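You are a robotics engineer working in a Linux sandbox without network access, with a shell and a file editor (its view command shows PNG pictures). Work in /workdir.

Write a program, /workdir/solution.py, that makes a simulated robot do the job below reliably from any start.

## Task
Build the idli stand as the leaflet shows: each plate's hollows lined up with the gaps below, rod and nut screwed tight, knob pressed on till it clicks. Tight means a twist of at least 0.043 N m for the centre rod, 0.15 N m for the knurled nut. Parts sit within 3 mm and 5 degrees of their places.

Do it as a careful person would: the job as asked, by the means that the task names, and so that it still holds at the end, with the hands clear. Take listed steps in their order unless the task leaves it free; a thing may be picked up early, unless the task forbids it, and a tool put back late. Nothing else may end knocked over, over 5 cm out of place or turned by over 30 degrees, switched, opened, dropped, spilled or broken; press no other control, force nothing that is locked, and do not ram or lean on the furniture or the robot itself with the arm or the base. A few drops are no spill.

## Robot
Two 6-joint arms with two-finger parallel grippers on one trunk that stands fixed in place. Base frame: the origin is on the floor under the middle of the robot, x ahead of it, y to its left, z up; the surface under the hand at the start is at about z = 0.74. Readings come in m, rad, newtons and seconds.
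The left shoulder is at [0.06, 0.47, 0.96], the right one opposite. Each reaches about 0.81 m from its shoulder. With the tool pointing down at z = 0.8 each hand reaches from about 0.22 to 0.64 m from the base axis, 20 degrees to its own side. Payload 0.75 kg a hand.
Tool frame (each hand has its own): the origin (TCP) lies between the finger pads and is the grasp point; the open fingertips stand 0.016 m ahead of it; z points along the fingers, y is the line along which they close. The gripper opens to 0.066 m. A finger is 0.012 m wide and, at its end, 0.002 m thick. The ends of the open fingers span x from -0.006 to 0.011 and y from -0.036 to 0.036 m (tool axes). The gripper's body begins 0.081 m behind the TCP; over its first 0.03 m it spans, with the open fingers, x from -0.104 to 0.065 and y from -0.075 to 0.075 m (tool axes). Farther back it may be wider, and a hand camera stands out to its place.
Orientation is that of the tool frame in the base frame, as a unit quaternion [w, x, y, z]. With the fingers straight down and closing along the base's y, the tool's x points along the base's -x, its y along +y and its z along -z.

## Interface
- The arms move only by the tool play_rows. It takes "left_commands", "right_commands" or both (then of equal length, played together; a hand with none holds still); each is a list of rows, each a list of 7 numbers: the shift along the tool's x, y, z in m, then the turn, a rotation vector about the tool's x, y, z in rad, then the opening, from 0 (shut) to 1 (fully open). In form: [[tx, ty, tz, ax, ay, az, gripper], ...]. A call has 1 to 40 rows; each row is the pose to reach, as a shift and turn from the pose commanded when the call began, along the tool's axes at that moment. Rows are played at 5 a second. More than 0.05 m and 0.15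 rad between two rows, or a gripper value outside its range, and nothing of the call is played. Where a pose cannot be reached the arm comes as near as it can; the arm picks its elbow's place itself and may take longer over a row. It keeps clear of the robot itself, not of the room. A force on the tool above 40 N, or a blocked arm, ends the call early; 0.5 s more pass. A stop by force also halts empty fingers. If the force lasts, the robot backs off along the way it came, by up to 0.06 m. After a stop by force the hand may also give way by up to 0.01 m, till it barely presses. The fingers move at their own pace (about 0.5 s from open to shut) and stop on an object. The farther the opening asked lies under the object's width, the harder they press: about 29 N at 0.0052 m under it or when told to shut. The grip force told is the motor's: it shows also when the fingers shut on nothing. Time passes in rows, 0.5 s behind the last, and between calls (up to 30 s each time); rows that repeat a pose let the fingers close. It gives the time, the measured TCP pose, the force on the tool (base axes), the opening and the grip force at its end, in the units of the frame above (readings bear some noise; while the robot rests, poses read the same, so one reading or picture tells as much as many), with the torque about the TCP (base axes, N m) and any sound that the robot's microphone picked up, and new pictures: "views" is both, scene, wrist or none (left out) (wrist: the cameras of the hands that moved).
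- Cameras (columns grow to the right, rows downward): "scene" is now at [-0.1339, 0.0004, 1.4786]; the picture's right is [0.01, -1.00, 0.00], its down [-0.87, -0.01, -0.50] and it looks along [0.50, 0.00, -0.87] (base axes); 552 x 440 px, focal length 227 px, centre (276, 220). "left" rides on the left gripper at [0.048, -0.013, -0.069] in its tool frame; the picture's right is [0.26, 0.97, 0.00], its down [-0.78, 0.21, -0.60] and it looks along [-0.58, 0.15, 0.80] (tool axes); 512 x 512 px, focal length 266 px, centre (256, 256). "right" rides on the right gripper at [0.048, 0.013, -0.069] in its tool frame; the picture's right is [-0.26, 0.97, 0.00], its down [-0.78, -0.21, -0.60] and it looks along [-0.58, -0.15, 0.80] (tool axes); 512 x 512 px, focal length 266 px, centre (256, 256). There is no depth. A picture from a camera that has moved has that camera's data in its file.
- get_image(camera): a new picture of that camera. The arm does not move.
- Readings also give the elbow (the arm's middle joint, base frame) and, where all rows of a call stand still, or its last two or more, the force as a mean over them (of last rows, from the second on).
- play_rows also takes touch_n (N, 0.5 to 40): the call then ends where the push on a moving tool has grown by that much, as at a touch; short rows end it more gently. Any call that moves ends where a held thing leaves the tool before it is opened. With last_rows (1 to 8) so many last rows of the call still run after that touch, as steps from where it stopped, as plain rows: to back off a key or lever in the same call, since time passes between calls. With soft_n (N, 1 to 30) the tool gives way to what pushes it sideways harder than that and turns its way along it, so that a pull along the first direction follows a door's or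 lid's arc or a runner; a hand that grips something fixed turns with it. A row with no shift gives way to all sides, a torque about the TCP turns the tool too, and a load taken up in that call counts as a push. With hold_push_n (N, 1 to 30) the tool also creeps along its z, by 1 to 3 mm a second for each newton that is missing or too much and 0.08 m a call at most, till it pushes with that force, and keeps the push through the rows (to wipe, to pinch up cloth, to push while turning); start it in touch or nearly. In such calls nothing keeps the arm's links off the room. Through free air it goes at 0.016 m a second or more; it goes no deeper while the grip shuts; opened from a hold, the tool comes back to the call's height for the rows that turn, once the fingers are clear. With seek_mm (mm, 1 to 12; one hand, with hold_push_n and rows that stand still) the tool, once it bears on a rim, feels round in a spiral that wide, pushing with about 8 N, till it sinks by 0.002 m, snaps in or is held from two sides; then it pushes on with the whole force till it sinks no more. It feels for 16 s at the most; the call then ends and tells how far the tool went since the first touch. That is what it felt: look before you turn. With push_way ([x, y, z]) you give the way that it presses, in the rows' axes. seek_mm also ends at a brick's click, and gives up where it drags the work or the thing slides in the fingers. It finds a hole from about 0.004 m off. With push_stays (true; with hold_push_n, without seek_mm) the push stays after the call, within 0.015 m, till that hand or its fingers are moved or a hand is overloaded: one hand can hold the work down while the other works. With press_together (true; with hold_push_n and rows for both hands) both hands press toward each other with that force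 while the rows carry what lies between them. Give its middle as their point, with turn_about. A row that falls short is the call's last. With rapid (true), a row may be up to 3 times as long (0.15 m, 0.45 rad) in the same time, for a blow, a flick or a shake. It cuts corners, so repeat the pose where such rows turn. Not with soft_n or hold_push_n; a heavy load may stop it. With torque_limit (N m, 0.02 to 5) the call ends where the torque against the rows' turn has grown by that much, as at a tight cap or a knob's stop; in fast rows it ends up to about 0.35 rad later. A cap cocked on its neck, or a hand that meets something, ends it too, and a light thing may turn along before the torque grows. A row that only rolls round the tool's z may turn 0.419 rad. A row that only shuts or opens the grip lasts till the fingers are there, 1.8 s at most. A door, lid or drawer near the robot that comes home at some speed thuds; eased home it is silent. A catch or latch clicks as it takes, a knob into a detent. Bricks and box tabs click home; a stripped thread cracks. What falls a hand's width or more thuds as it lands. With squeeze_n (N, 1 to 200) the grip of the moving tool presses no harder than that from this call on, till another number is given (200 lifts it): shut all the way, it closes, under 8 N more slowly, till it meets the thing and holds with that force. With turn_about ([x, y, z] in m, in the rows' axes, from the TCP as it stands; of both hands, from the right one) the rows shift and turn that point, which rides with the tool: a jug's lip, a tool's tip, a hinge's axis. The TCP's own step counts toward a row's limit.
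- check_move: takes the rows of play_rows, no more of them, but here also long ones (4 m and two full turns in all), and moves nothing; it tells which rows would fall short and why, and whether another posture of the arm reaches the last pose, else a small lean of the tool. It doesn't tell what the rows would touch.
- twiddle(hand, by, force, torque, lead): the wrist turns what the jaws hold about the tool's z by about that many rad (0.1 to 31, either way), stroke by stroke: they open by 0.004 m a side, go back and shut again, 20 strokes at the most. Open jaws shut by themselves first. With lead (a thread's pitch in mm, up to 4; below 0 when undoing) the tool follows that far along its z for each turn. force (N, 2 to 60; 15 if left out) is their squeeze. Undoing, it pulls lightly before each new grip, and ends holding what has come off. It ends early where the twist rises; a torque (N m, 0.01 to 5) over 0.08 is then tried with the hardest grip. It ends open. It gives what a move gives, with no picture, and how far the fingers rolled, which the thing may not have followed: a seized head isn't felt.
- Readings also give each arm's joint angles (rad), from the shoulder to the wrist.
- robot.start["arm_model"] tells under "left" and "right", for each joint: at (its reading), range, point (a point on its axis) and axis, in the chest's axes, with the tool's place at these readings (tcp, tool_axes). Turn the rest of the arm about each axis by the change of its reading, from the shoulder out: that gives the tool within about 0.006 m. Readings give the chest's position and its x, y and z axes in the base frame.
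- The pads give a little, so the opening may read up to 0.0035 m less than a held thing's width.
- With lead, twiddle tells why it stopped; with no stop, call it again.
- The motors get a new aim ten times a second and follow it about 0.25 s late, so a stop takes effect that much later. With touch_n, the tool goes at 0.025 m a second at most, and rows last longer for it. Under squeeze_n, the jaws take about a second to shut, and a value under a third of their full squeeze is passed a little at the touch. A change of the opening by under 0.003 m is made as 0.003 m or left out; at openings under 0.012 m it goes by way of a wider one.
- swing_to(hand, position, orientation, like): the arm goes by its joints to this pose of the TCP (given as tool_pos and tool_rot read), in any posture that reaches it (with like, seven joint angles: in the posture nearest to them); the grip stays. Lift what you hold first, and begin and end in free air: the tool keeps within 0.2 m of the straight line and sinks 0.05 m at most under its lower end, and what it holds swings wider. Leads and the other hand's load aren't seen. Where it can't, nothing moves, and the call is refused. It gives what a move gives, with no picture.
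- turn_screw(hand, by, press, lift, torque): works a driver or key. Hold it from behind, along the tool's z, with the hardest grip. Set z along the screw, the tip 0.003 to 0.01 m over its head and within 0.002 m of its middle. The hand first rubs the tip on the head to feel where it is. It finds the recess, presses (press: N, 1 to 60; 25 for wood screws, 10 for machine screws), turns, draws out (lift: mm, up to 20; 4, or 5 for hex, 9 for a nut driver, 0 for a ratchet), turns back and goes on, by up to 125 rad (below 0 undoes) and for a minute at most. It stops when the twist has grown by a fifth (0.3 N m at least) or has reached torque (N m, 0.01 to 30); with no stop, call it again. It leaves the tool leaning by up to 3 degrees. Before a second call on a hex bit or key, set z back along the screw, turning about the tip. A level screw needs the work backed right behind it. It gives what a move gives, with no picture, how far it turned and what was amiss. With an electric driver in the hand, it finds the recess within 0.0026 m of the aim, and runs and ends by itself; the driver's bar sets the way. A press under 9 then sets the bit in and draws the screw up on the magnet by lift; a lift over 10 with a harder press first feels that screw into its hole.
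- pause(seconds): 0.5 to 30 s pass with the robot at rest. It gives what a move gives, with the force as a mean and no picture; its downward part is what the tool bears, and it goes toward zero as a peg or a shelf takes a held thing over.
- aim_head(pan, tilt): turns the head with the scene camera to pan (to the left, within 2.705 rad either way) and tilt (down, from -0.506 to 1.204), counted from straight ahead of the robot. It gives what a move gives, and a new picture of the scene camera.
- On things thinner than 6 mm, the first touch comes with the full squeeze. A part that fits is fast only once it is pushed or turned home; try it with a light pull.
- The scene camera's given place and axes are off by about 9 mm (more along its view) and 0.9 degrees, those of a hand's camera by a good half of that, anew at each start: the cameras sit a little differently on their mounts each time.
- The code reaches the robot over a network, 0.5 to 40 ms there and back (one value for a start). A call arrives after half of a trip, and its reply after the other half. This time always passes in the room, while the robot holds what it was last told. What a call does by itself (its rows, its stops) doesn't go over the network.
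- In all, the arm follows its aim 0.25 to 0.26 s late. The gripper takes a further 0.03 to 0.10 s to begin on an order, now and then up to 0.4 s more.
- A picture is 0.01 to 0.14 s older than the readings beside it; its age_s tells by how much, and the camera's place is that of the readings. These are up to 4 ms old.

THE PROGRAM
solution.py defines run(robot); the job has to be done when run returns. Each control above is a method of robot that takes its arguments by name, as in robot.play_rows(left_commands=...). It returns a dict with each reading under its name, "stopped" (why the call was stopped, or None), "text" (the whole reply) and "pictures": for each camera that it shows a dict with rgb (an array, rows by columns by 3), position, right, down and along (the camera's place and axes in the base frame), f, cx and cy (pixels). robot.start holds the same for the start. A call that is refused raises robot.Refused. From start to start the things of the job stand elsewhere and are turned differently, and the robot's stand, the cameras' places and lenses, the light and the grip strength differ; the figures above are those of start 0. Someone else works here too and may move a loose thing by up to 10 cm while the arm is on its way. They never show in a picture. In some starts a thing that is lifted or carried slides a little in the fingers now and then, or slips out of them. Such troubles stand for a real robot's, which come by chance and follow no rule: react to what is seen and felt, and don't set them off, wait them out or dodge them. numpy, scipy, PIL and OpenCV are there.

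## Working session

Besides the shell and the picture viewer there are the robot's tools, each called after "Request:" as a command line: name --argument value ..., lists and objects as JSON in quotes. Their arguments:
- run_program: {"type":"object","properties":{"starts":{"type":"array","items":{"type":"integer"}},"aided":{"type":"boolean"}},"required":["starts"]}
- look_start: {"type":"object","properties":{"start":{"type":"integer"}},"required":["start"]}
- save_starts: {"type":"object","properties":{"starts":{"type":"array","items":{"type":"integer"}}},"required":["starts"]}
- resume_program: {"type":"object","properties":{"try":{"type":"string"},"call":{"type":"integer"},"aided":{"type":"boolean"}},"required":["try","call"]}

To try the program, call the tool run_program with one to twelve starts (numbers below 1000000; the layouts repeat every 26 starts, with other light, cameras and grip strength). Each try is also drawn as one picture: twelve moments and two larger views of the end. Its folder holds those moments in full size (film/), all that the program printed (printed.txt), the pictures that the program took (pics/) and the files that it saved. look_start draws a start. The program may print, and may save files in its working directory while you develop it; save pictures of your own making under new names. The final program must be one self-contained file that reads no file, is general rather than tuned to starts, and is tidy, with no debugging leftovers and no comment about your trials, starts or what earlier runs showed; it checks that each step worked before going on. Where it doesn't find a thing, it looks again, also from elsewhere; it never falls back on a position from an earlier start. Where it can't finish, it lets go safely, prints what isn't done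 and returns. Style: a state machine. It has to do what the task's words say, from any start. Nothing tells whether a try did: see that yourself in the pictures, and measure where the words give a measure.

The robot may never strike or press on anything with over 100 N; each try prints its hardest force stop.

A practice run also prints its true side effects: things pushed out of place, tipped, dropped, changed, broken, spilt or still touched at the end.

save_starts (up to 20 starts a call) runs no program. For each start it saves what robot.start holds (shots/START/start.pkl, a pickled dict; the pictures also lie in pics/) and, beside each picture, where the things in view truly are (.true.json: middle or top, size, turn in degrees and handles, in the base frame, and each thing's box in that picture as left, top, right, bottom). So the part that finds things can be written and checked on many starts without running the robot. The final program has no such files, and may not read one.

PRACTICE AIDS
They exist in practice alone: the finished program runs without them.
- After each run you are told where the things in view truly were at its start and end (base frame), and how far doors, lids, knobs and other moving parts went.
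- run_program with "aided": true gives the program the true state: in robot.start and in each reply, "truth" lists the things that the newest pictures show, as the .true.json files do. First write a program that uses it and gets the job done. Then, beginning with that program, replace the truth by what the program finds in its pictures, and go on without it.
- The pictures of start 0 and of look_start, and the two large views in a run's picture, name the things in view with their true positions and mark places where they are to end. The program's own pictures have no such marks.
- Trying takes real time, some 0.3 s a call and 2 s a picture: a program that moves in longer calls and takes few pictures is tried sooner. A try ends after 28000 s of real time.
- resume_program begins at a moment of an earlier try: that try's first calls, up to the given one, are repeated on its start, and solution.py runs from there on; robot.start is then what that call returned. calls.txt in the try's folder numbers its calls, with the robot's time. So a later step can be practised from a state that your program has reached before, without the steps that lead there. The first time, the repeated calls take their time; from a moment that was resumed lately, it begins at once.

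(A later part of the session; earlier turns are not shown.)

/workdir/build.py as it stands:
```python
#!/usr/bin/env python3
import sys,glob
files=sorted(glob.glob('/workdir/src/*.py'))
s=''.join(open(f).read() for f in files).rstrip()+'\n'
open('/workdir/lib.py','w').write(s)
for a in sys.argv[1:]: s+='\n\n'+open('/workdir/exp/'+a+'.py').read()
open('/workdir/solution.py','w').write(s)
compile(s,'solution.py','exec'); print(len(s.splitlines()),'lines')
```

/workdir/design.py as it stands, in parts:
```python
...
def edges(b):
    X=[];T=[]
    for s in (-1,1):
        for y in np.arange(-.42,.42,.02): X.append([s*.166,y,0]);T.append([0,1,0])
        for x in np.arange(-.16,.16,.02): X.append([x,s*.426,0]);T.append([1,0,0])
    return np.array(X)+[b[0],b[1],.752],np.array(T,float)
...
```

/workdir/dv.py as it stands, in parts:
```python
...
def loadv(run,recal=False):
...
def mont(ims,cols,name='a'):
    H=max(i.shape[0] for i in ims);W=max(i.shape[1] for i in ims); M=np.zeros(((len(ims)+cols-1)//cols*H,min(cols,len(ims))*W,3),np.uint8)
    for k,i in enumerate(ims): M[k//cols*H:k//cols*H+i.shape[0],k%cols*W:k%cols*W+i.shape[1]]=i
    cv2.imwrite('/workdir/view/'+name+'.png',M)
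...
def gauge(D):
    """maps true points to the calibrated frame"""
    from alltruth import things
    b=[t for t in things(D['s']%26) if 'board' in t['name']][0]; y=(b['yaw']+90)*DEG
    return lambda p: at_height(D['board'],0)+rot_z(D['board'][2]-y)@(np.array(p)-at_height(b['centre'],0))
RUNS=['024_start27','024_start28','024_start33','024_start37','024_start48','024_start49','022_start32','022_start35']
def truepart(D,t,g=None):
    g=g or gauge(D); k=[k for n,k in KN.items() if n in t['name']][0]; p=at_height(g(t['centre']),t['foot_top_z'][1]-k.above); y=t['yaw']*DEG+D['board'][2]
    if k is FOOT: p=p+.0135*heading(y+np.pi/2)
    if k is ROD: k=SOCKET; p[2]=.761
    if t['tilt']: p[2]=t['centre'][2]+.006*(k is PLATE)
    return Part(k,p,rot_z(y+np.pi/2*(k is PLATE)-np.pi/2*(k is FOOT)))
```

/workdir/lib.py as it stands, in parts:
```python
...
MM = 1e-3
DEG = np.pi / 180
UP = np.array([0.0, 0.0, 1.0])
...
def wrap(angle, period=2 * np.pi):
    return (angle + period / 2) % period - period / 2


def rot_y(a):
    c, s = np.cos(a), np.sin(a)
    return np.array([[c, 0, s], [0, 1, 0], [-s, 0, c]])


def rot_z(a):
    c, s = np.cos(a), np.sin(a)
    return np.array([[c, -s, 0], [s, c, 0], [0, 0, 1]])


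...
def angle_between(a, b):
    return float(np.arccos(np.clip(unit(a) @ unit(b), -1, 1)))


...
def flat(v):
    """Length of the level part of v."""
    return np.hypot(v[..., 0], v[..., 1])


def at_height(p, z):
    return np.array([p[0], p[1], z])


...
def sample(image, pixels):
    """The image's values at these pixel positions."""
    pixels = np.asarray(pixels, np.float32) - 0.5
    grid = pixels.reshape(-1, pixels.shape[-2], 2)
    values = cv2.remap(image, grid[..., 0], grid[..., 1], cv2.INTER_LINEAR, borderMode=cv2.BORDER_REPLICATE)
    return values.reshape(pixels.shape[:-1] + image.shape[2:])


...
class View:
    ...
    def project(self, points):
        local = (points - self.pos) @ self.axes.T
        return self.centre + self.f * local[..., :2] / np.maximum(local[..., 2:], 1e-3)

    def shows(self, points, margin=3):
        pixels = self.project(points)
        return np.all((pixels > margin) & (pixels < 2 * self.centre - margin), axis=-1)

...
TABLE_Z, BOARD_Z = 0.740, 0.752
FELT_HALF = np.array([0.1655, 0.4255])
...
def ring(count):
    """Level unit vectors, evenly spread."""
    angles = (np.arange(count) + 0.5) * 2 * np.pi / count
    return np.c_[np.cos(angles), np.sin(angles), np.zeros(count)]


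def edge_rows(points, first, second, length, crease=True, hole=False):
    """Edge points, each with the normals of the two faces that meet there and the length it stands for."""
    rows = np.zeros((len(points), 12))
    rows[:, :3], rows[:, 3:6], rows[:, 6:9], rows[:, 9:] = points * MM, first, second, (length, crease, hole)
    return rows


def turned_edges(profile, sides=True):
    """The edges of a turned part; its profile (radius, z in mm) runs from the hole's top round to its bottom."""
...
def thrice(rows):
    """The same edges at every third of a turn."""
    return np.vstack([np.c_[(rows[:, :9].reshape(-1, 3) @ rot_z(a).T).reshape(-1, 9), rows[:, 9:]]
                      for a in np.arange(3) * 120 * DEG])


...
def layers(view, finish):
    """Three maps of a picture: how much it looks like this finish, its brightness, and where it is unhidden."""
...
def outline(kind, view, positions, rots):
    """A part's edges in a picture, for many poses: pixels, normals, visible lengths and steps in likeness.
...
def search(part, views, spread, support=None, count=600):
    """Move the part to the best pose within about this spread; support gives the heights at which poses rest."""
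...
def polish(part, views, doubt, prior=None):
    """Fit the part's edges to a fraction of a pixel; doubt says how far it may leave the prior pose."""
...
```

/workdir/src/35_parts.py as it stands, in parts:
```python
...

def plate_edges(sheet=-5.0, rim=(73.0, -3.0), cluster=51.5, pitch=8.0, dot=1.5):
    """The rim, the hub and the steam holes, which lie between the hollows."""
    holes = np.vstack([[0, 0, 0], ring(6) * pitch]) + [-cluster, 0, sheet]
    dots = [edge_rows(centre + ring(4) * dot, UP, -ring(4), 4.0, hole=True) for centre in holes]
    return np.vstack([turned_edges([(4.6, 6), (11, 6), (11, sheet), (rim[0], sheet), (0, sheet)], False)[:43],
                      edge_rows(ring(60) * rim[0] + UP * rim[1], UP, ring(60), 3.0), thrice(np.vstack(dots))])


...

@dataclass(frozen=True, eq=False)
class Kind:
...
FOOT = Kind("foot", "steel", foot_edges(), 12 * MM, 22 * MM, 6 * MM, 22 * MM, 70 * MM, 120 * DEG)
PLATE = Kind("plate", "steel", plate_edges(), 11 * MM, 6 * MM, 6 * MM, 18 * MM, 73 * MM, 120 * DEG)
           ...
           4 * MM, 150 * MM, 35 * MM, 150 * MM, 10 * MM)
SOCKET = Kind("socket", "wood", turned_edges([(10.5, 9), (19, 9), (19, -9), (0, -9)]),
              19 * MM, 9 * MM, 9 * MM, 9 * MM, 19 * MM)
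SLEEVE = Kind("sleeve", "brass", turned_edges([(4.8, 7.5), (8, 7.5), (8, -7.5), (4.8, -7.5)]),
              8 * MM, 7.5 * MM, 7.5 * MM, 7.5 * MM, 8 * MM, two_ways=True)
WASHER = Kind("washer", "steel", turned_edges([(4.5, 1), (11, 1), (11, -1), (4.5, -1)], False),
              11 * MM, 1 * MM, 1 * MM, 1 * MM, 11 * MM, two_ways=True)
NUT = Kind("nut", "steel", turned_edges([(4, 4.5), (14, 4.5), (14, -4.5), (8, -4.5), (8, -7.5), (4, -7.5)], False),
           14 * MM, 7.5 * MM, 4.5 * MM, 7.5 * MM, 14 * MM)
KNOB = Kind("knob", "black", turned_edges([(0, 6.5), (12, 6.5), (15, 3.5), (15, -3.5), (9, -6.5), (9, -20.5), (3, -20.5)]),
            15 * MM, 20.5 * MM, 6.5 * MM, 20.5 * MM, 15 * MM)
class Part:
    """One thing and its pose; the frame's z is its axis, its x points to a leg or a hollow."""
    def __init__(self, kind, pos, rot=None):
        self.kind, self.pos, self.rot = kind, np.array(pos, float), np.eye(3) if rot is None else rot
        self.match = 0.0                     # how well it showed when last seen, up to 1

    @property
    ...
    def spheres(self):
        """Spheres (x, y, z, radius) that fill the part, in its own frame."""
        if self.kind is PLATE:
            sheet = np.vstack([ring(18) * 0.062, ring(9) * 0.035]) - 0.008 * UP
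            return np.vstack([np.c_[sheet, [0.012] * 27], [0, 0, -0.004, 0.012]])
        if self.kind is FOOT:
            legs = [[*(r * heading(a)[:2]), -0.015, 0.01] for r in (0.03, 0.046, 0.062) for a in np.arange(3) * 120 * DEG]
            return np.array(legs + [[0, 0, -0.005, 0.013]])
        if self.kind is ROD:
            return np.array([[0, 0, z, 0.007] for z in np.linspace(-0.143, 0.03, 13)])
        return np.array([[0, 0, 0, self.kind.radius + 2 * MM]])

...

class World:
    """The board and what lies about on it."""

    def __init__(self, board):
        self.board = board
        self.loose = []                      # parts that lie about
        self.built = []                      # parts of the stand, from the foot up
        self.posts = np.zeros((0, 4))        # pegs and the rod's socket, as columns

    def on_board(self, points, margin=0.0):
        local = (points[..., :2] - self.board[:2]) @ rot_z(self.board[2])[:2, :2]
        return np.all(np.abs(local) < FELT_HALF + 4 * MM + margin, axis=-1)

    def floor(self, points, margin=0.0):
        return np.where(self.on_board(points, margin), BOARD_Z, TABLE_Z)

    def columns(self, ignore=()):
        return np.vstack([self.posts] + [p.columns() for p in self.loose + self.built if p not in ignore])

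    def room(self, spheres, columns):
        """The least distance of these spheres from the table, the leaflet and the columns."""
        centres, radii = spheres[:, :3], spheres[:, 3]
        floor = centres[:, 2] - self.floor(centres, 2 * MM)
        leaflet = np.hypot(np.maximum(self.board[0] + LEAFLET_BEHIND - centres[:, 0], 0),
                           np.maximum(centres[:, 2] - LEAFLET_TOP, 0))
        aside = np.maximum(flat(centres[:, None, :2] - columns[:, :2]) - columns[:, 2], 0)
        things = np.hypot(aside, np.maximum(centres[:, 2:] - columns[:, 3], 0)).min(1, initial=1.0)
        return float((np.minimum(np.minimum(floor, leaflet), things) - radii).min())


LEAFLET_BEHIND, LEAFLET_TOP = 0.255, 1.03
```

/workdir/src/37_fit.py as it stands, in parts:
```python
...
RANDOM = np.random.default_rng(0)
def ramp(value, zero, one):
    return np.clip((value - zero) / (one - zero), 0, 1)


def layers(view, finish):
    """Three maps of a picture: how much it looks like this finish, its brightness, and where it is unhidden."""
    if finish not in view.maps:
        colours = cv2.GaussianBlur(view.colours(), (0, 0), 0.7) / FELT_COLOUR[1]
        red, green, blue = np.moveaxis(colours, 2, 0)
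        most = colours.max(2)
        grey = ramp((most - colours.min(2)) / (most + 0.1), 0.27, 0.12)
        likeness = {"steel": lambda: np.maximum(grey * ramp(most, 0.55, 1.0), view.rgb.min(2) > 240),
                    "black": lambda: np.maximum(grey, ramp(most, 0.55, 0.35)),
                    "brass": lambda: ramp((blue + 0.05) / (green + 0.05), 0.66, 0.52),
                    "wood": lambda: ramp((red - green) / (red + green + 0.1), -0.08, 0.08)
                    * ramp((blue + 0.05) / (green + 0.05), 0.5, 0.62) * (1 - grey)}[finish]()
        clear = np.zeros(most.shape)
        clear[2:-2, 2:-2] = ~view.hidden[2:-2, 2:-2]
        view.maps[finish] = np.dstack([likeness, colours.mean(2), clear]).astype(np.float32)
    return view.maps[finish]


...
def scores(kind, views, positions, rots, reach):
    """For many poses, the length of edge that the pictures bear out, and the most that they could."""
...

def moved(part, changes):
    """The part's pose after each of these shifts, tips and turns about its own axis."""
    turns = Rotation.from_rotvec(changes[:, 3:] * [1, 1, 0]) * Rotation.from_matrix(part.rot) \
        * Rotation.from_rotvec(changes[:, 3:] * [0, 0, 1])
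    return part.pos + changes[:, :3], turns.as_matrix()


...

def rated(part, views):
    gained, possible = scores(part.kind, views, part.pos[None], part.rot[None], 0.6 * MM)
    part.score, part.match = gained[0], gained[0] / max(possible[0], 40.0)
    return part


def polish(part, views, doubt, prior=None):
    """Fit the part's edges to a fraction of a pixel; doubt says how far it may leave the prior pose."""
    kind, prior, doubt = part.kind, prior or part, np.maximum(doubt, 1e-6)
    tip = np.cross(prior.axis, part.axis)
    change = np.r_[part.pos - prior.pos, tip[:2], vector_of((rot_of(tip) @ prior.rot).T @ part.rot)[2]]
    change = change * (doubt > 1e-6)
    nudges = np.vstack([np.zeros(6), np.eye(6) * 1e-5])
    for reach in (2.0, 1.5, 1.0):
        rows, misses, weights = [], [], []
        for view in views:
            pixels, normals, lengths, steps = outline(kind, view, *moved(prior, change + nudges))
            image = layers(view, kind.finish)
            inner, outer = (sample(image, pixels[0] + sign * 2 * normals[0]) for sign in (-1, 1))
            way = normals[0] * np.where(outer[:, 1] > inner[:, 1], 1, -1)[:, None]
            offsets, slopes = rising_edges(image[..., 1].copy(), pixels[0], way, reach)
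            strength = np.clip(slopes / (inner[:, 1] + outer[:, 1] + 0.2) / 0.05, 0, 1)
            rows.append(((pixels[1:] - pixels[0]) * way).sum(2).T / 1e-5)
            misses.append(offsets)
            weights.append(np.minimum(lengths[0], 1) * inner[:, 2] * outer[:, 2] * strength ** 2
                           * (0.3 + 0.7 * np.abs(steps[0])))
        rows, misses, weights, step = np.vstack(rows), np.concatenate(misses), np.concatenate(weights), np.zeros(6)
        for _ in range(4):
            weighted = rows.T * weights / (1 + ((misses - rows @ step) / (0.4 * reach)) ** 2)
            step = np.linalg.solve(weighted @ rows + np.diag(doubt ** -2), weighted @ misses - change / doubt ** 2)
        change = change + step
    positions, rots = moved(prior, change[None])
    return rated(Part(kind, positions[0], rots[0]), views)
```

View /workdir/view/a.png

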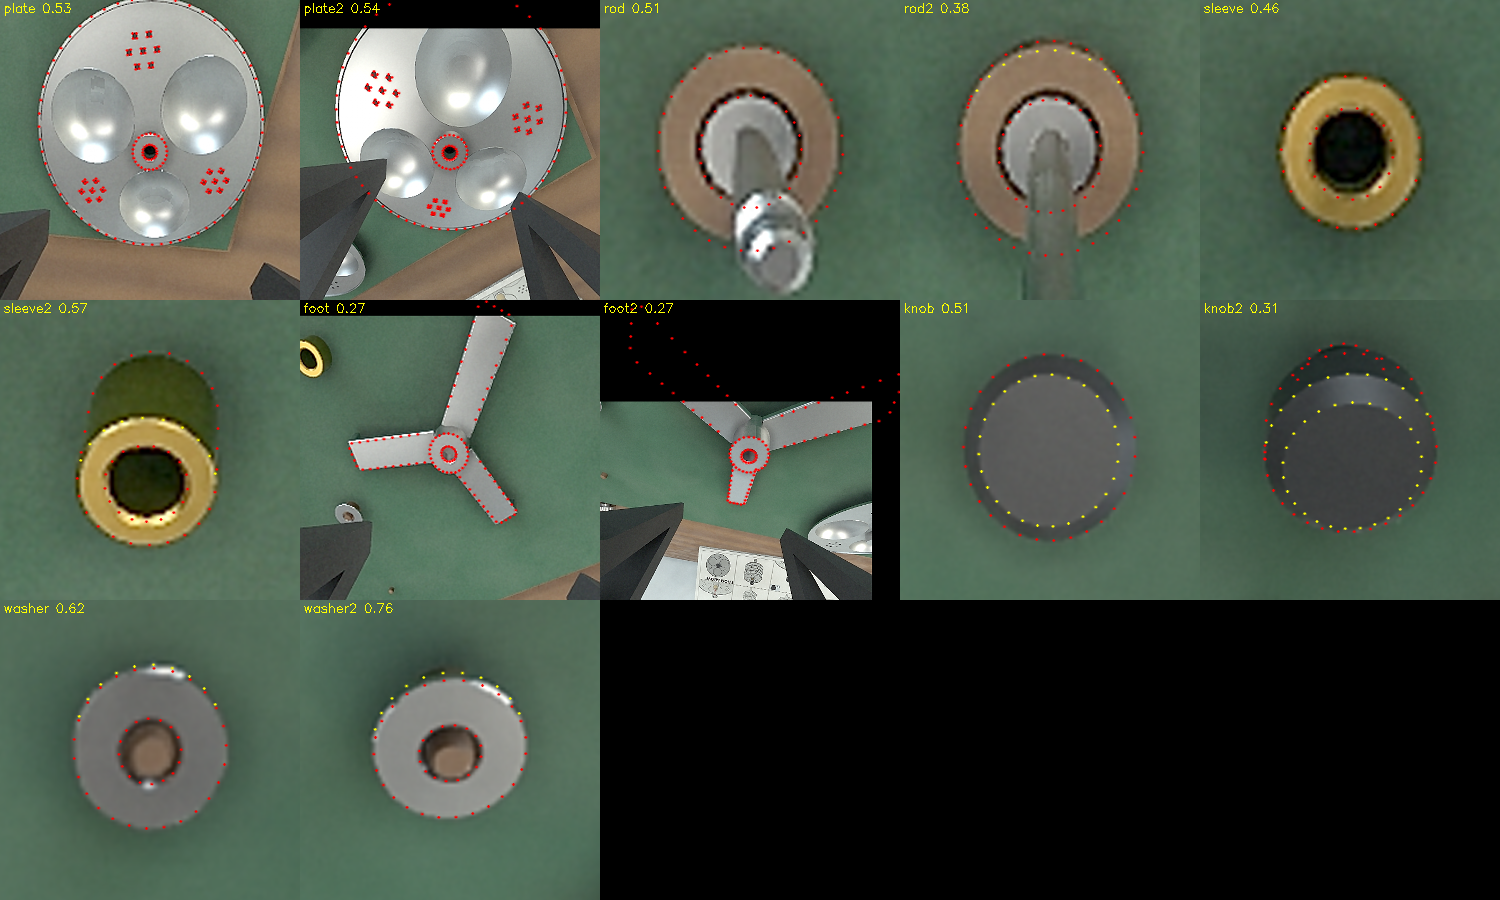

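```bash
cd /workdir; cat > dims.py <<'E'
from dv import *
import dataclasses
def plate(p):
    sheet,rr,rz,cl,pitch,dot,hub,hubz,hole=p
    holes=np.vstack([[0,0,0],ring(6)*pitch])+[-cl,0,sheet]
    dots=[edge_rows(c+ring(4)*dot,UP,-ring(4),4.0,hole=True) for c in holes]
    return np.vstack([edge_rows(ring(16)*hole+UP*hubz,UP,-ring(16),2,hole=True),edge_rows(ring(24)*hub+UP*hubz,UP,ring(24),3),edge_rows(ring(60)*rr+UP*rz,UP,ring(60),3.0),thrice(np.vstack(dots))])
def foot(p):
    top,half,length,hub,hubz,hole=p
    along=np.linspace(20,length-3,9)
    rows=[edge_rows(np.c_[along,[s*half]*9,[top]*9],UP,[0,s,0],5.0) for s in(-1,1)]+[edge_rows(np.array([[length,y,top] for y in(-6,-2,2,6)]),UP,[1,0,0],4.5)]
    return np.vstack([edge_rows(ring(16)*hole+UP*hubz,UP,-ring(16),2,hole=True),edge_rows(ring(24)*hub+UP*hubz,UP,ring(24),3),thrice(np.vstack(rows))])
M={'plate':(plate,[-5,73,-3,51.5,8,1.5,11,6,4.6]),'foot':(foot,[-7,9.5,68.7,12,6,4.6]),
 'socket':(lambda p:turned_edges([(p[0],p[2]),(p[1],p[2]),(p[1],-9),(0,-9)]),[10.5,19,9]),
 'sleeve':(lambda p:turned_edges([(p[0],p[2]),(p[1],p[2]),(p[1],-7.5),(p[0],-7.5)]),[4.4,8,7.5]),
 'washer':(lambda p:turned_edges([(p[0],p[2]),(p[1],p[2]),(p[1],-1),(p[0],-1)],False),[4.5,11,1]),
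 'nut':(lambda p:turned_edges([(p[0],p[2]),(p[1],p[2]),(p[1],p[3]),(8,p[3]),(8,-7.5),(p[0],-7.5)],False),[4,14,4.5,-4.5]),
 'knob':(lambda p:turned_edges([(0,p[0]),(p[1],p[0]),(p[2],p[3]),(p[2],p[4]),(p[5],p[6]),(p[5],-20.5),(3,-20.5)]),[6.5,12,15,3.5,-3.5,9,-6.5])}
data={k:[] for k in M}
for r in RUNS:
    V,D=loadv(r); g=gauge(D)
    for t in D['T']:
        if 'board' in t['name'] or t['tilt']: continue
        p=truepart(D,t,g)
        if p.kind.name not in sys.argv[1:] or len(data[p.kind.name])>=16: continue
        vs=sorted([v for v in V if v.shows(p.pos,25) and (p.pos-v.pos)@v.axes[2]>.05 and not v.hidden[tuple(v.project(p.pos).astype(int)[::-1])]],key=lambda v:np.linalg.norm(v.pos-p.pos))[:5]
        data[p.kind.name].append([search(p,vs[:2],[.004,.004,0,0,0,p.kind.period/8]),vs])
for name in sys.argv[1:]:
    f,x=M[name]; x=np.array(x,float); K=data[name][0][0].kind
    for it in range(3):
        k=dataclasses.replace(K,edges=f(x)); globals()[name.upper()]=k; import dv; setattr(dv,name.upper(),k)
        for d in data[name]: d[0].kind=k; d[0]=polish(d[0],d[1],[.003,.003,0,0,0,.1*(K.period>0)])
        def cost(x):
            object.__setattr__(k,'edges',f(x)); tot=0
            for p,vs in data[name]:
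                for v in vs:
                    px,n,L,st=outline(k,v,p.pos[None],p.rot[None]); im=layers(v,k.finish); a,b=(sample(im,px+s*.6*n) for s in(-1,1))
                    w=(L>0)*a[...,2]*b[...,2]; tot+=(w*np.minimum(np.abs(a[...,1]-b[...,1])/(a[...,1]+b[...,1]+.2),.15)).sum()/(w.sum()+1)
            return -tot
        for i in range(len(x)):
            ds=np.array([-1,-.6,-.3,-.12,0,.12,.3,.6,1]); c=[cost(x+np.eye(len(x))[i]*d) for d in ds]; x[i]+=ds[np.argmin(c)]
    print(name,x,round(cost(x),2))
E
python3 dims.py plate socket sleeve > /tmp/a.txt & python3 dims.py foot washer nut knob; wait; cat /tmp/a.txt
```

```text
foot [-7.3  10.1  67.98 12.24  5.88  3.84] -4.57
washer [ 4.5  11.    1.12] -4.28
nut [ 4.   13.88  4.92 -3.38] -2.22
knob [ 7.1  12.   14.88  3.86 -4.8   8.4  -5.5 ] -2.52
plate [-4.64 74.   -3.42 51.92  8.    1.38 11.    5.4   4.12] -9.17
socket [ 9.6  18.16  9.12] -3.36
sleeve [4.16 7.88 7.26] -9.3
```

```bash
cd /workdir; python3 - <<'E'
p='src/35_parts.py'; s=open(p).read()
a=s.index('def plate_edges'); b=s.index('@dataclass')
s=s[:a]+'''def rim_edges(radius, z, count, hole=False, length=None):
    """The rim of a face that looks up."""
    out = ring(count)
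    return edge_rows(out * radius + UP * z, UP, -out if hole else out, length or 2 * np.pi * radius / count, hole=hole)


def plate_edges():
    """The rim, the hub and the steam holes, which lie between the hollows."""
    holes = np.vstack([[0, 0, 0], ring(6) * 8]) + [-52, 0, -4.7]
    dots = [edge_rows(centre + ring(4) * 1.4, UP, -ring(4), 4.0, hole=True) for centre in holes]
    return np.vstack([rim_edges(4.2, 5.6, 12, hole=True), rim_edges(11, 5.6, 20),
                      rim_edges(74, -3.4, 54, length=3.5), thrice(np.vstack(dots))])


def foot_edges():
    """The top edges of the hub and the legs."""
    leg = [edge_rows(np.array([[x, side * 10, -7.3] for x in range(20, 67, 5)]), UP, [0, side, 0], 5.0) for side in (-1, 1)]
    leg.append(edge_rows(np.array([[68, y, -7.3] for y in (-7.5, -2.5, 2.5, 7.5)]), UP, [1, 0, 0], 5.0))
    return np.vstack([rim_edges(3.9, 6, 12, hole=True), rim_edges(12.2, 6, 24), thrice(np.vstack(leg))])


'''+s[b:]
s=s.replace("[(10.5, 9), (19, 9), (19, -9), (0, -9)]),\n              19 * MM, 9 * MM, 9 * MM, 9 * MM, 19 * MM","[(9.7, 9), (18.1, 9), (18.1, -9), (0, -9)]),\n              18 * MM, 9 * MM, 9 * MM, 9 * MM, 18 * MM")
s=s.replace("(4.8, 7.5), (8, 7.5), (8, -7.5), (4.8, -7.5)","(4.2, 7.4), (7.9, 7.4), (7.9, -7.4), (4.2, -7.4)")
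s=s.replace("(4, 4.5), (14, 4.5), (14, -4.5), (8, -4.5)","(4, 4.7), (14, 4.7), (14, -4), (8, -4)")
s=s.replace("(0, 6.5), (12, 6.5), (15, 3.5), (15, -3.5), (9, -6.5), (9, -20.5)","(0, 7), (12, 7), (15, 4), (15, -4.5), (8.6, -6.5), (8.6, -20.5)")
s=s.replace("        self.match = 0.0                     # how well it showed when last seen, up to 1\n","        self.score = self.match = 0.0        # how well it showed when last seen: in mm of edge, and out of 1\n")
s=s.replace('''    def columns(self, ignore=()):''','''    def resting(self, kind, place, rot):
        """Such a part at this place, let down till it touches the board or the table."""
        if kind.period:
            return Part(kind, at_height(place, self.floor(place) + kind.rest), rot)
        points = kind.edges[:, :3] @ rot.T + at_height(place, 0)
        return Part(kind, at_height(place, (self.floor(points) - points[:, 2]).max()), rot)

    def columns(self, ignore=()):''')
open(p,'w').write(s)
p='src/37_fit.py'; s=open(p).read()
a=s.index('def moved'); b=s.index('def rated')
s=s[:a]+'''def moved(positions, rots, changes):
    """Poses after shifts, tips about the base's x and y, and turns about their own axes."""
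    tips, turns = (Rotation.from_rotvec(changes[:, 3:] * which).as_matrix() for which in ([1, 1, 0], [0, 0, 1]))
    return positions + changes[:, :3], tips @ rots @ turns


def search(guesses, views, spread, count=400):
    """The best pose within about this spread of one of the guesses."""
    kind, spread = guesses[0].kind, np.asarray(spread, float)
    positions, rots = np.array([g.pos for g in guesses]), np.array([g.rot for g in guesses])
    picks = np.arange(count) % len(guesses)
    changes = RANDOM.uniform(-1, 1, (count, 6)) * spread * (np.arange(count) >= len(guesses))[:, None]
    step = np.minimum(spread / 2, [2.5 * MM] * 3 + [0.2, 0.2, 0.06])
    for reach, keep in zip(np.array([2.2, 1.8, 1.5, 1.2, 1.0, 0.8, 0.6, 0.5]) * MM, (24, 16, 12, 10, 8, 6, 4, 1)):
        positions, rots = moved(positions[picks], rots[picks], changes)
        best = np.argsort(-scores(kind, views, positions, rots, reach)[0])[:keep]
        picks = np.tile(best, 120 // keep)
        changes = RANDOM.normal(size=(len(picks), 6)) * step * (reach / (2.2 * MM)) ** 1.3
        changes[:keep] = 0
    return rated(Part(kind, positions[best[0]], rots[best[0]]), views)


'''+s[b:]
s=s.replace("moved(prior, ","moved(prior.pos, prior.rot, ")
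open(p,'w').write(s)
E
cat > src/38_find.py <<'E'
# ------------------------------------------------------------ finding parts

CELL = 2 * MM
LYING = [rot_z(a) @ rot_y(tilt) for tilt in np.arange(30, 151, 30) * DEG for a in np.arange(12) * 30 * DEG]
UPSIDE_DOWN = rot_y(np.pi)


class Map:
    """The table from above, put together from pictures."""

    def __init__(self, world, views):
        self.world, self.views, self.layers = world, views, {}
        level = np.moveaxis(np.mgrid[-0.23:0.25:CELL, -0.53:0.53:CELL], 0, 2)
        level = level @ rot_z(world.board[2])[:2, :2].T + world.board[:2]
        self.points = np.dstack([level, world.floor(level) + 13 * MM])

    def likeness(self, finish):
        if finish not in self.layers:
            total, weights = 0.0, 1e-3
            for view in self.views:
                seen = sample(layers(view, finish), view.project(self.points))
                sight = view.pos - self.points
                weight = seen[..., 2] * sight[..., 2] / np.linalg.norm(sight, axis=2) ** 2
                total, weights = total + weight * seen[..., 0], weights + weight
            self.layers[finish] = (total / weights).astype(np.float32)
        return self.layers[finish]

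    def spots(self, finish, radius, count, taken):
        """The places that look most like a disc of this finish, away from the parts that are taken."""
        distance = np.hypot(*np.mgrid[-45:46, -45:46]) * CELL
        disc, around = distance < 0.9 * radius, np.abs(distance - radius - 7 * MM) < 3 * MM
        free = np.ones(self.points.shape[:2], bool)
        for part in taken:
            for x, y, reach, _ in part.columns():
                free &= flat(self.points[..., :2] - [x, y]) > reach + 2 * MM
        rating = cv2.filter2D(self.likeness(finish) * free, -1, disc / disc.sum() - 0.8 * around / around.sum()) * free
        found = []
        while len(found) < count and rating.max() > 0.1:
            found.append(self.points[np.unravel_index(rating.argmax(), rating.shape)])
            rating[flat(self.points - found[-1]) < 1.5 * radius + 4 * MM] = 0
        return found


def best_views(views, place, count=4):
    """The nearest views that show this place."""
    def unhidden(view):
        column, row = view.project(place).astype(int)
        return not view.hidden[row, column]

    showing = [view for view in views if view.shows(place, 10) and unhidden(view)]
    return sorted(showing, key=lambda view: np.linalg.norm(view.pos - place))[:count]


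def identify(world, kind, place, views, any_pose):
    """The part of this kind that best explains what the views show about a place."""
    views = best_views(views, place)
    if not views:
        return Part(kind, place)
    upright = world.resting(kind, place, np.eye(3))
    if kind.period:
        turns = [Part(kind, upright.pos, rot_z(a)) for a in np.arange(0, 120, 5) * DEG]
        rough = search(turns, views, [0.008, 0.008, 0, 0, 0, 0.05], 900)
        tipped = search([rough], views, [0.005, 0.005, 0.008, 0.22, 0.22, 0.15], 900) if kind is PLATE else rough
        return max(rough, tipped, key=lambda part: part.score)
    guesses = [upright] + [Part(kind, at_height(place, BOARD_Z + 11 * MM))] * (kind is WASHER)
    found = search(guesses, views, [0.006, 0.006, 1 * MM, 0, 0, 0], 150)
    if any_pose:
        guesses = [world.resting(kind, place, rot) for rot in LYING + [UPSIDE_DOWN] * 3]
        other = search(guesses, views, [0.006, 0.006, 0.003, 0.25, 0.25, 0], 2500)
        if other.score > 1.1 * found.score:
            return other
    return found


def find_parts(world, views, wanted, known=()):
    """Look for parts of the wanted kinds, other than the known ones."""
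    above, found = Map(world, views), []

    def take(candidates, least):
        for part in sorted(candidates, key=lambda part: -part.score):
            others = list(known) + found
            if (part.match > least and sum(p.kind is part.kind for p in found) < wanted.count(part.kind)
                    and all(flat(part.pos - p.pos) > 0.9 * (part.kind.radius + p.kind.radius) for p in others)):
                found.append(part)

    for group in ([PLATE], [FOOT], [SOCKET], [SLEEVE], [KNOB, NUT, WASHER]):
        for any_pose, least in ((False, 0.3), (True, 0.15)):
            missing = [kind for kind in group for _ in range(wanted.count(kind) - sum(p.kind is kind for p in found))]
            if missing:
                kinds = list(dict.fromkeys(missing))
                finish = "black" if KNOB in kinds else kinds[0].finish
                radius = {PLATE: 0.07, FOOT: 0.02}.get(kinds[0], min(kind.radius for kind in kinds))
                places = above.spots(finish, radius, len(missing) + 1 + 3 * any_pose, list(known) + found)
                take([identify(world, kind, place, views, any_pose) for place in places for kind in kinds], least)
    return found


E
./build.py; cat > det.py <<'E'
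from dv import *
ALL=[FOOT,SOCKET,KNOB,NUT,WASHER]+[PLATE,SLEEVE]*5
def check(r):
    V,D=loadv(r); g=gauge(D); W=World(D['board']); t0=time.time(); F=find_parts(W,V[:16],ALL); line=f'{r[-2:]} {time.time()-t0:.0f}s '
    used=set()
    for t in D['T']:
        if 'board' in t['name']: continue
        p=truepart(D,t,g); c=[f for f in F if f.kind is p.kind]
        f=min(c,key=lambda f:flat(f.pos-p.pos)) if c else None
        if f is None or flat(f.pos-p.pos)>.012: line+=f" MISS {p.kind.name}{p.pos*1e3} t{t['tilt']}"; continue
        used.add(id(f)); tilt=angle_between(f.axis,UP)/DEG; e=(f.pos-p.pos)*1e3
        if p.kind.two_ways: tilt=min(tilt,180-tilt)
        dy=wrap(f.yaw-p.yaw,120*DEG)/DEG*(p.kind.period>0)
        line+=f" {p.kind.name[:2]}{f.match:.2f}"+(f"[t{tilt:.0f}/{t['tilt']} {e.round(0)} y{dy:.0f}]" if t['tilt'] or abs(tilt-t['tilt'])>4 or abs(e).max()>2.5 or abs(dy)>3 else '')
    print(line,[f'EXTRA {f.kind.name}{f.pos*1e3}{f.match:.2f}' for f in F if id(f) not in used] or '',flush=True)
    return V,D,W,F
if __name__=='__main__':
    for r in RUNS[int(sys.argv[1])::2]: check(r)
E
export OMP_NUM_THREADS=1 OPENBLAS_NUM_THREADS=1; python3 det.py 0 > /tmp/a.txt & python3 det.py 1; wait; cat /tmp/a.txt
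```

```text
1013 lines
28 38s  fo0.61 MISS plate[573.74 354.54 770.  ] t0 sl0.33[t0/90 [-0.  0. -0.] y-0] MISS plate[374.85 414.7  770.  ] t0 sl0.34[t66/0 [1. 1. 3.] y-0] MISS plate[565.24 179.4  770.  ] t0 sl0.37[t26/0 [ 1. -1.  2.] y0] MISS plate[ 683.31 -313.97  767.  ] t11 sl0.40 pl0.22 sl0.37[t22/0 [ 1. -0.  1.] y0] wa0.71 MISS socket[390.97 126.9  761.  ] t0 nu0.60[t0/0 [2. 0. 6.] y-0] kn0.49 
37 36s  fo0.65 pl0.30 sl0.34 pl0.29 sl0.34 pl0.36 sl0.32[t0/90 [0. 0. 1.] y-0] MISS plate[ 626.25 -305.95  766.  ] t10 sl0.38 MISS plate[ 389.71 -359.01  769.  ] t3 sl0.47 wa0.63 MISS socket[341.05 175.58 761.  ] t0 nu0.44[t106/46 [-6.  1.  4.] y0] kn0.45 ['EXTRA socket[ 615.74 -212.5   769.54]0.19']
49 35s  MISS foot[346.09 -68.87 774.  ] t0 pl0.18 sl0.35[t20/90 [1. 1. 5.] y-0] MISS plate[392.25 312.66 770.  ] t0 sl0.31 MISS plate[514.84 126.61 770.  ] t0 sl0.35 pl0.20[t9/11 [-1. -1. -1.] y-0] sl0.45 MISS plate[ 376.46 -390.93  770.  ] t0 sl0.44 wa0.74 MISS socket[384.64  92.41 761.  ] t0 nu0.73 kn0.52 ['EXTRA socket[314.3   12.34 772.14]0.17']
35 40s  fo0.50 pl0.23 sl0.44 MISS plate[386.51 363.45 770.  ] t0 sl0.38 pl0.26 sl0.33 MISS plate[ 641.6  -273.51  769.  ] t4 sl0.43 MISS plate[ 388.62 -399.55  769.  ] t8 sl0.46 wa0.48 MISS socket[391.54 136.45 761.  ] t0 MISS nut[ 308.59 -190.56  754.  ] t90 kn0.42 ['EXTRA nut[449.86 392.55 758.97]0.35']
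27 37s  MISS foot[512.68  16.53 774.  ] t0 pl0.19[t0/0 [ 3. -1.  0.] y-0] sl0.36 MISS plate[349.58 393.35 770.  ] t0 sl0.29[t20/0 [0. 2. 0.] y0] pl0.27 sl0.25[t88/0 [-2. -0.  4.] y0] MISS plate[ 572.3  -304.02  770.  ] t0 sl0.33 MISS plate[ 331.56 -381.06  767.  ] t11 sl0.33[t11/0 [0. 1. 2.] y0] MISS washer[447.61 -85.08 763.  ] t0 MISS socket[341.27 173.18 761.  ] t0 MISS nut[ 626.06 -110.09  752.  ] t52 kn0.44 ['EXTRA nut[446.53 -84.84 758.37]0.46', 'EXTRA washer[342.59 173.27 770.65]0.42']
33 50s  MISS foot[ 481.85 -106.    774.  ] t0 pl0.34 sl0.38 pl0.28 sl0.45 pl0.22 sl0.42 MISS plate[ 504.17 -506.39  770.  ] t0 sl0.40[t83/90 [ 0. -0.  1.] y0] MISS plate[ 328.87 -459.68  770.  ] t0 sl0.50 wa0.54 MISS socket[343.29  21.15 761.  ] t0 nu0.77 kn0.55 ['EXTRA socket[ 259.17 -216.2   751.24]0.16']
48 59s  MISS foot[565.67  17.71 774.  ] t0 MISS plate[636.23 404.37 770.  ] t0 sl0.32[t27/0 [1. 1. 1.] y-0] MISS plate[443.9  476.51 769.  ] t6 sl0.29 MISS plate[626.01 229.32 770.  ] t0 sl0.23[t68/0 [0. 0. 4.] y-0] MISS plate[ 718.62 -349.26  768.  ] t11 sl0.41 MISS plate[ 431.61 -346.56  770.  ] t0 sl0.39 wa0.49 MISS socket[451.24 178.54 761.  ] t0 nu0.29[t24/29 [-1.  0. -0.] y-0] kn0.37 
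32 45s  MISS foot[497.8  -71.34 774.  ] t0 MISS plate[542.8  358.34 770.  ] t0 sl0.31[t69/0 [-2.  1.  3.] y-0] MISS plate[344.78 351.89 770.  ] t0 sl0.46 MISS plate[521.16 130.4  770.  ] t0 sl0.36[t31/0 [-1. -1.  1.] y0] MISS plate[ 608.66 -406.85  769.  ] t4 sl0.39 MISS plate[ 333.76 -370.08  770.  ] t0 sl0.30 wa0.53 MISS socket[347.01  77.89 761.  ] t0 MISS nut[319.62 -61.04 759.5 ] t0 MISS knob[ 665.47 -116.    753.  ] t180 ['EXTRA socket[628.26 323.49 754.21]0.18', 'EXTRA knob[321.33 -60.89 769.06]0.38', 'EXTRA nut[ 512.84 -125.9   761.45]0.20']
```

```bash
cd /workdir; cat > t.py <<'E'
from dv import *
ims=[]
for r in [RUNS[i] for i in (0,1,4,5,6,7)]:
    V,D=loadv(r); W=World(D['board']); M=Map(W,V[:16])
    im=np.dstack([M.likeness('black')-M.likeness('steel'),M.likeness('steel'),M.likeness('brass')+.4*M.likeness('wood')])
    ims.append(cv2.resize(np.clip(im[::-1,::-1]*255,0,255).astype(np.uint8),None,fx=1.4,fy=1.4))
mont(ims,2)
E
rm view/a.png; python3 t.py
```

```text
(no output)
```

View /workdir/view/a.png

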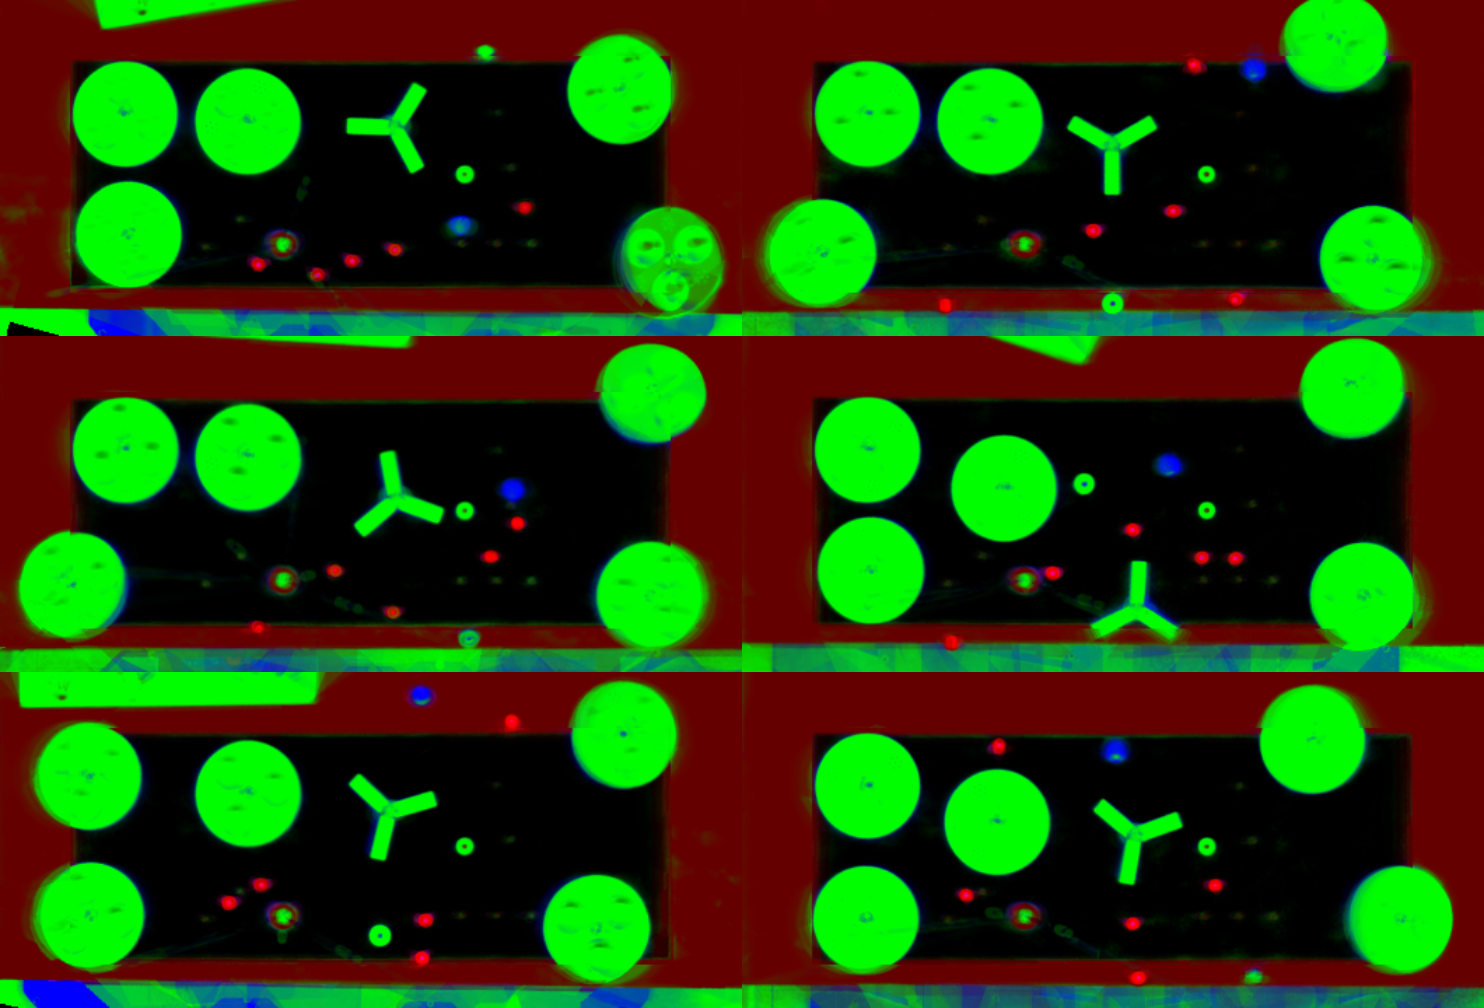

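```bash
cd /workdir; cat > src/38_find.py <<'E'
# ------------------------------------------------------------ finding parts

CELL = 2 * MM
LYING = [rot_z(a) @ rot_y(tilt) for tilt in np.arange(30, 151, 30) * DEG for a in np.arange(12) * 30 * DEG]
UPSIDE_DOWN = rot_y(np.pi)


class Map:
    """The table from above, put together from pictures."""

    def __init__(self, world, views):
        self.world, self.views, self.layers = world, views, {}
        level = np.moveaxis(np.mgrid[-0.23:0.33:CELL, -0.54:0.54:CELL], 0, 2)
        level = level @ rot_z(world.board[2])[:2, :2].T + world.board[:2]
        self.points = np.dstack([level, world.floor(level) + 12 * MM])

    def likeness(self, finish):
        if finish not in self.layers:
            total, weights = 0.0, 1e-3
            for view in self.views:
                seen = sample(layers(view, finish), view.project(self.points))
                sight = view.pos - self.points
                weight = seen[..., 2] * sight[..., 2] / np.linalg.norm(sight, axis=2) ** 2
                total, weights = total + weight * seen[..., 0], weights + weight
            self.layers[finish] = (total / weights).astype(np.float32)
        return self.layers[finish]

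    def uncovered(self, columns, margin=3 * MM):
        free = np.ones(self.points.shape[:2], bool)
        for x, y, radius, _ in columns:
            free &= flat(self.points[..., :2] - [x, y]) > radius + margin
        return free

    def spots(self, likeness, circles, count, least, turns=(0.0,)):
        """Up to count places, each with a turn, where this footprint of circles stands out."""
        grid = np.moveaxis(np.mgrid[-42:43, -42:43], 0, 2) * CELL
        ratings = []
        for turn in turns:
            centres = circles[:, :2] @ rot_z(turn - self.world.board[2])[:2, :2].T
            distance = (flat(grid[:, :, None] - centres) - circles[:, 2]).min(2)
            inside, around = distance < -2 * MM, np.abs(distance - 5 * MM) < 2.5 * MM
            ratings.append(cv2.filter2D(likeness.astype(np.float32), -1, inside / inside.sum() - around / around.sum()))
        rating, found = np.max(ratings, axis=0), []
        while len(found) < count and rating.max() > least:
            cell = np.unravel_index(rating.argmax(), rating.shape)
            found.append((self.points[cell], turns[np.argmax([r[cell] for r in ratings])]))
            rating[flat(self.points - self.points[cell]) < 1.6 * (flat(circles) + circles[:, 2]).max()] = 0
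        return found

    def sightings(self, kind, count):
        """What looks like a part of this kind and is not a known thing."""
        world = self.world
        likeness = self.likeness(kind.finish) * self.uncovered(world.columns())
        likeness = likeness * (world.on_board(self.points) if kind is SOCKET else self.points[..., 0] > world.front)
        circles = np.array([[0, 0, kind.extent + 2 * MM]]) if kind is not FOOT else Part(kind, UP).columns()
        turns = np.arange(0, 120, 8) * DEG if kind is FOOT else (0.0,)
        found = self.spots(likeness, circles, count, 0.3 if kind.period else 0.12, turns)
        return [world.resting(kind, place, rot_z(turn)) for place, turn in found]

    def table_front(self):
        """The x at which the wood begins."""
        wooden = np.median(self.likeness("wood"), axis=1) > 0.5
        return self.points[wooden.argmax(), :, 0].min() - 10 * MM

    def leaflet(self):
        """Columns along the front of the tall, pale thing behind the board."""
        pale = (self.likeness("steel") > 0.5) & self.uncovered(self.world.columns(), 8 * MM)
        pale = ndimage.binary_opening(pale & (self.points[..., 0] > self.world.board[0] + FELT_HALF[0]), np.ones((12, 20)))
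        fronts = [self.points[strip.argmax(), 8 * k] for k, strip in enumerate(pale.T[::8]) if strip.any()]
        return np.array([[x + 0.02, y, 0.02, LEAFLET_TOP] for x, y, _ in fronts]).reshape(-1, 4)

    def pegs(self):
        """Columns for the small wooden pegs on the felt."""
        free = self.world.on_board(self.points, -15 * MM) & self.uncovered(self.world.columns())
        likeness = (self.likeness("wood") + self.likeness("black")) * free
        found = self.spots(likeness, np.array([[0, 0, 5.5 * MM]]), 12, 0.2)
        return np.array([[x, y, 4 * MM, PEG_TOP] for (x, y, _), _ in found]).reshape(-1, 4)


def best_views(views, place, count=4):
    """The nearest views that show this place."""
    def unhidden(view):
        column, row = view.project(place).astype(int)
        return not view.hidden[row, column]

    showing = [view for view in views if view.shows(place, 10) and unhidden(view)]
    return sorted(showing, key=lambda view: np.linalg.norm(view.pos - place))[:count]


def locate(world, kind, place, views, within=6 * MM):
    """The pose, among all that such a part can lie in about this place, that best explains the views."""
    upright = world.resting(kind, place, np.eye(3))
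    if kind.period:
        turns = [Part(kind, upright.pos, rot_z(a)) for a in np.arange(0, 120, 5) * DEG]
        level = search(turns, views, [within, within, 0, 0, 0, 0.05], 1500)
        tipped = search([level], views, [0.004, 0.004, 0.008, 0.22, 0.22, 0.2], 1500)
    else:
        guesses = [upright] + [Part(kind, at_height(place, PEG_TOP - 1 * MM))] * (kind is WASHER)
        level = search(guesses, views, [within, within, 0, 0, 0, 0], 300)
        guesses = [world.resting(kind, place, rot) for rot in LYING + [UPSIDE_DOWN] * 4]
        tipped = search(guesses, views, [within, within, 0.003, 0.25, 0.25, 0], 4000)
    turn = 0.1 * (kind.period > 0)
    level = polish(level, views, [0.003, 0.003, 0.4 * MM, 0, 0, turn])
    tipped = polish(tipped, views, [0.003, 0.003, 0.002, 0.1, 0.1, turn])
    return tipped if tipped.score > 1.1 * level.score + 3 else level


E
python3 - <<'E'
p='src/35_parts.py'; s=open(p).read()
s=s.replace('''        leaflet = np.hypot(np.maximum(self.board[0] + LEAFLET_BEHIND - centres[:, 0], 0),
                           np.maximum(centres[:, 2] - LEAFLET_TOP, 0))
''','')
s=s.replace("np.minimum(np.minimum(floor, leaflet), things)","np.minimum(floor, things)").replace("from the table, the leaflet and the columns","from the table and the columns")
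s=s.replace("LEAFLET_BEHIND, LEAFLET_TOP = 0.255, 1.03\n\n\n","")
s=s.replace("class World:","LEAFLET_TOP, PEG_TOP = 1.03, 0.764\n\n\nclass World:")
s=s.replace("        self.posts = np.zeros((0, 4))        # pegs and the rod's socket, as columns","        self.posts = np.zeros((0, 4))        # the leaflet, the pegs and the rod's socket, as columns\n        self.front = 0.0                     # x of the table's front edge")
s=s.replace('''        if self.kind is PLATE:
            sheet = np.vstack([ring(18) * 0.062, ring(9) * 0.035]) - 0.008 * UP
            return np.vstack([np.c_[sheet, [0.012] * 27], [0, 0, -0.004, 0.012]])''','''        if self.kind is PLATE:
            sheet = np.vstack([ring(24) * 0.063, ring(14) * 0.044, ring(8) * 0.024]) - 0.008 * UP
            return np.vstack([np.c_[sheet, [0.012] * 46], [0, 0, -0.004, 0.012]])''')
s=s.replace("for r in (0.03, 0.046, 0.062) for","for r in (0.022, 0.035, 0.048, 0.06) for").replace("-0.015, 0.01] for r","-0.015, 0.012] for r")
open(p,'w').write(s)
p='src/37_fit.py'; s=open(p).read()
s=s.replace('np.maximum(grey, ramp(most, 0.55, 0.35))','np.maximum(grey * ramp(most, 2.0, 1.4), ramp(most, 0.55, 0.35))')
open(p,'w').write(s)
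E
./build.py; cat > det.py <<'E'
from dv import *
def coarse(V,D):
    W=World(D['board']); M=Map(W,V[:16]); W.front=M.table_front()
    for k,n in ((PLATE,5),(FOOT,1),(SOCKET,1),(SLEEVE,5)): W.loose+=M.sightings(k,n)
    W.posts=M.leaflet(); nl=len(W.posts); lf=W.posts.copy()
    W.loose+=M.sightings(KNOB,1); c=M.sightings(NUT,5); W.loose+=c[:2]
    pegs=M.pegs(); loc=lambda p:((p[...,:2]-D['board'][:2])@rot_z(D['board'][2])[:2,:2]*1e3).round().astype(int).tolist()
    print('   front',round((W.front-D['board'][0])*1e3),'leaflet',loc(lf[[0,-1]]) if nl else None,'extra',[loc(p.pos) for p in c[2:]],'pegs',loc(pegs))
    return W
def check(r):
    V,D=loadv(r); g=gauge(D); t0=time.time(); W=coarse(V,D); line=f'{r[-2:]} {time.time()-t0:.0f}s '
    for t in D['T']:
        if 'board' in t['name']: continue
        p=truepart(D,t,g); c=[f for f in W.loose if f.kind is (NUT if p.kind is WASHER else p.kind)]
        line+=f" {p.kind.name[:2]}{min([flat(f.pos-p.pos) for f in c]+[9])*1e3:.0f}"
    print(line)
if __name__=='__main__':
    for r in RUNS: check(r)
E
python3 det.py
```

```text
1022 lines
   front -215 leaflet [[300, -28], [320, 404]] extra [[-212, -510], [328, -2], [-212, -540]] pegs [[84, -26], [-98, -130], [-100, -182], [-100, -230], [10, -202], [-104, 234], [-64, 186], [64, -410], [76, 252], [56, 250], [52, -394], [-90, 148]]
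27 13s  fo2 pl3 sl2 pl3 sl3 pl3 sl2 pl2 sl2 pl3 sl3 wa1 so1 nu7 kn2
   front -214 leaflet [[312, -28], [302, 388]] extra [[328, 304], [328, 274], [328, 198]] pegs [[-100, -130], [-100, -230], [8, -200], [-100, -180], [-104, 234], [58, 4], [-66, 186], [28, 14], [-54, -410], [-58, 358], [-152, 346], [-96, 150]]
28 11s  fo0 pl0 sl0 pl1 sl1 pl1 sl1 pl3 sl2 pl1 sl1 wa1 so1 nu1 kn2
   front -212 leaflet [[306, -76], [316, 276]] extra [[328, 188], [318, 312], [-206, 330]] pegs [[-100, -228], [-104, 236], [-64, 186], [10, -200], [-98, -180], [-98, -130], [-52, -410], [-40, -394], [58, -2], [-116, 36], [-112, 22], [14, -348]]
33 12s  fo0 pl2 sl1 pl1 sl2 pl1 sl2 pl2 sl1 pl1 sl1 wa1 so1 nu87 kn239
   front -209 leaflet [[326, 52], [322, 340]] extra [[328, 16], [328, 304], [328, 278]] pegs [[10, -44], [-100, -130], [-104, 234], [10, -202], [-100, -230], [-64, 184], [-100, -182], [12, -12], [0, -356], [-98, 150], [-32, 290], [-14, -84]]
37 15s  fo1 pl0 sl2 pl1 sl1 pl0 sl0 pl1 sl1 pl0 sl0 wa1 so1 nu5 kn1
   front -210 leaflet [[272, -60], [280, 356]] extra [[310, 272], [-198, -142], [292, -30]] pegs [[20, -18], [-100, -230], [8, -202], [-140, -324], [-66, 184], [-68, 358], [-100, -128], [-2, -36], [-52, 370], [30, -50], [-146, 358], [-106, 234]]
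48 13s  fo2 pl0 sl2 pl3 sl1 pl1 sl0 pl4 sl0 pl2 sl0 wa1 so1 nu181 kn2
   front -213 leaflet [[300, 4], [326, 340]] extra [[0, -134], [328, 238], [-210, -424]] pegs [[-136, -54], [-132, -20], [-100, -230], [-104, 234], [-100, -130], [8, -200], [-48, 278], [-32, 290], [-66, 186], [-100, -180], [0, -144], [-90, 100]]
49 13s  fo1 pl1 sl2 pl1 sl2 pl2 sl0 pl2 sl1 pl2 sl2 wa179 so1 nu1 kn1
   front -216 leaflet [[264, 68], [224, 500]] extra [[-200, 514], [260, 104], [-214, -482]] pegs [[-104, 236], [46, -8], [-100, -130], [-98, -230], [-64, 186], [-98, -182], [-116, -246], [-136, -248], [10, -200], [22, 230], [-78, -256], [92, -400]]
32 13s  fo1 pl1 sl0 pl3 sl1 pl1 sl1 pl5 sl1 pl3 sl3 wa1 so1 nu0 kn2
   front -210 leaflet [[294, -44], [326, 308]] extra [[328, 92], [328, -40], [328, 64]] pegs [[12, -14], [78, -306], [86, -248], [78, -266], [-64, 186], [-100, -230], [-100, -180], [-100, -130], [86, -324], [8, -200], [-104, 234], [76, -286]]
35 14s  fo1 pl2 sl1 pl2 sl1 pl1 sl2 pl5 sl1 pl2 sl2 wa1 so2 nu196 kn3
```

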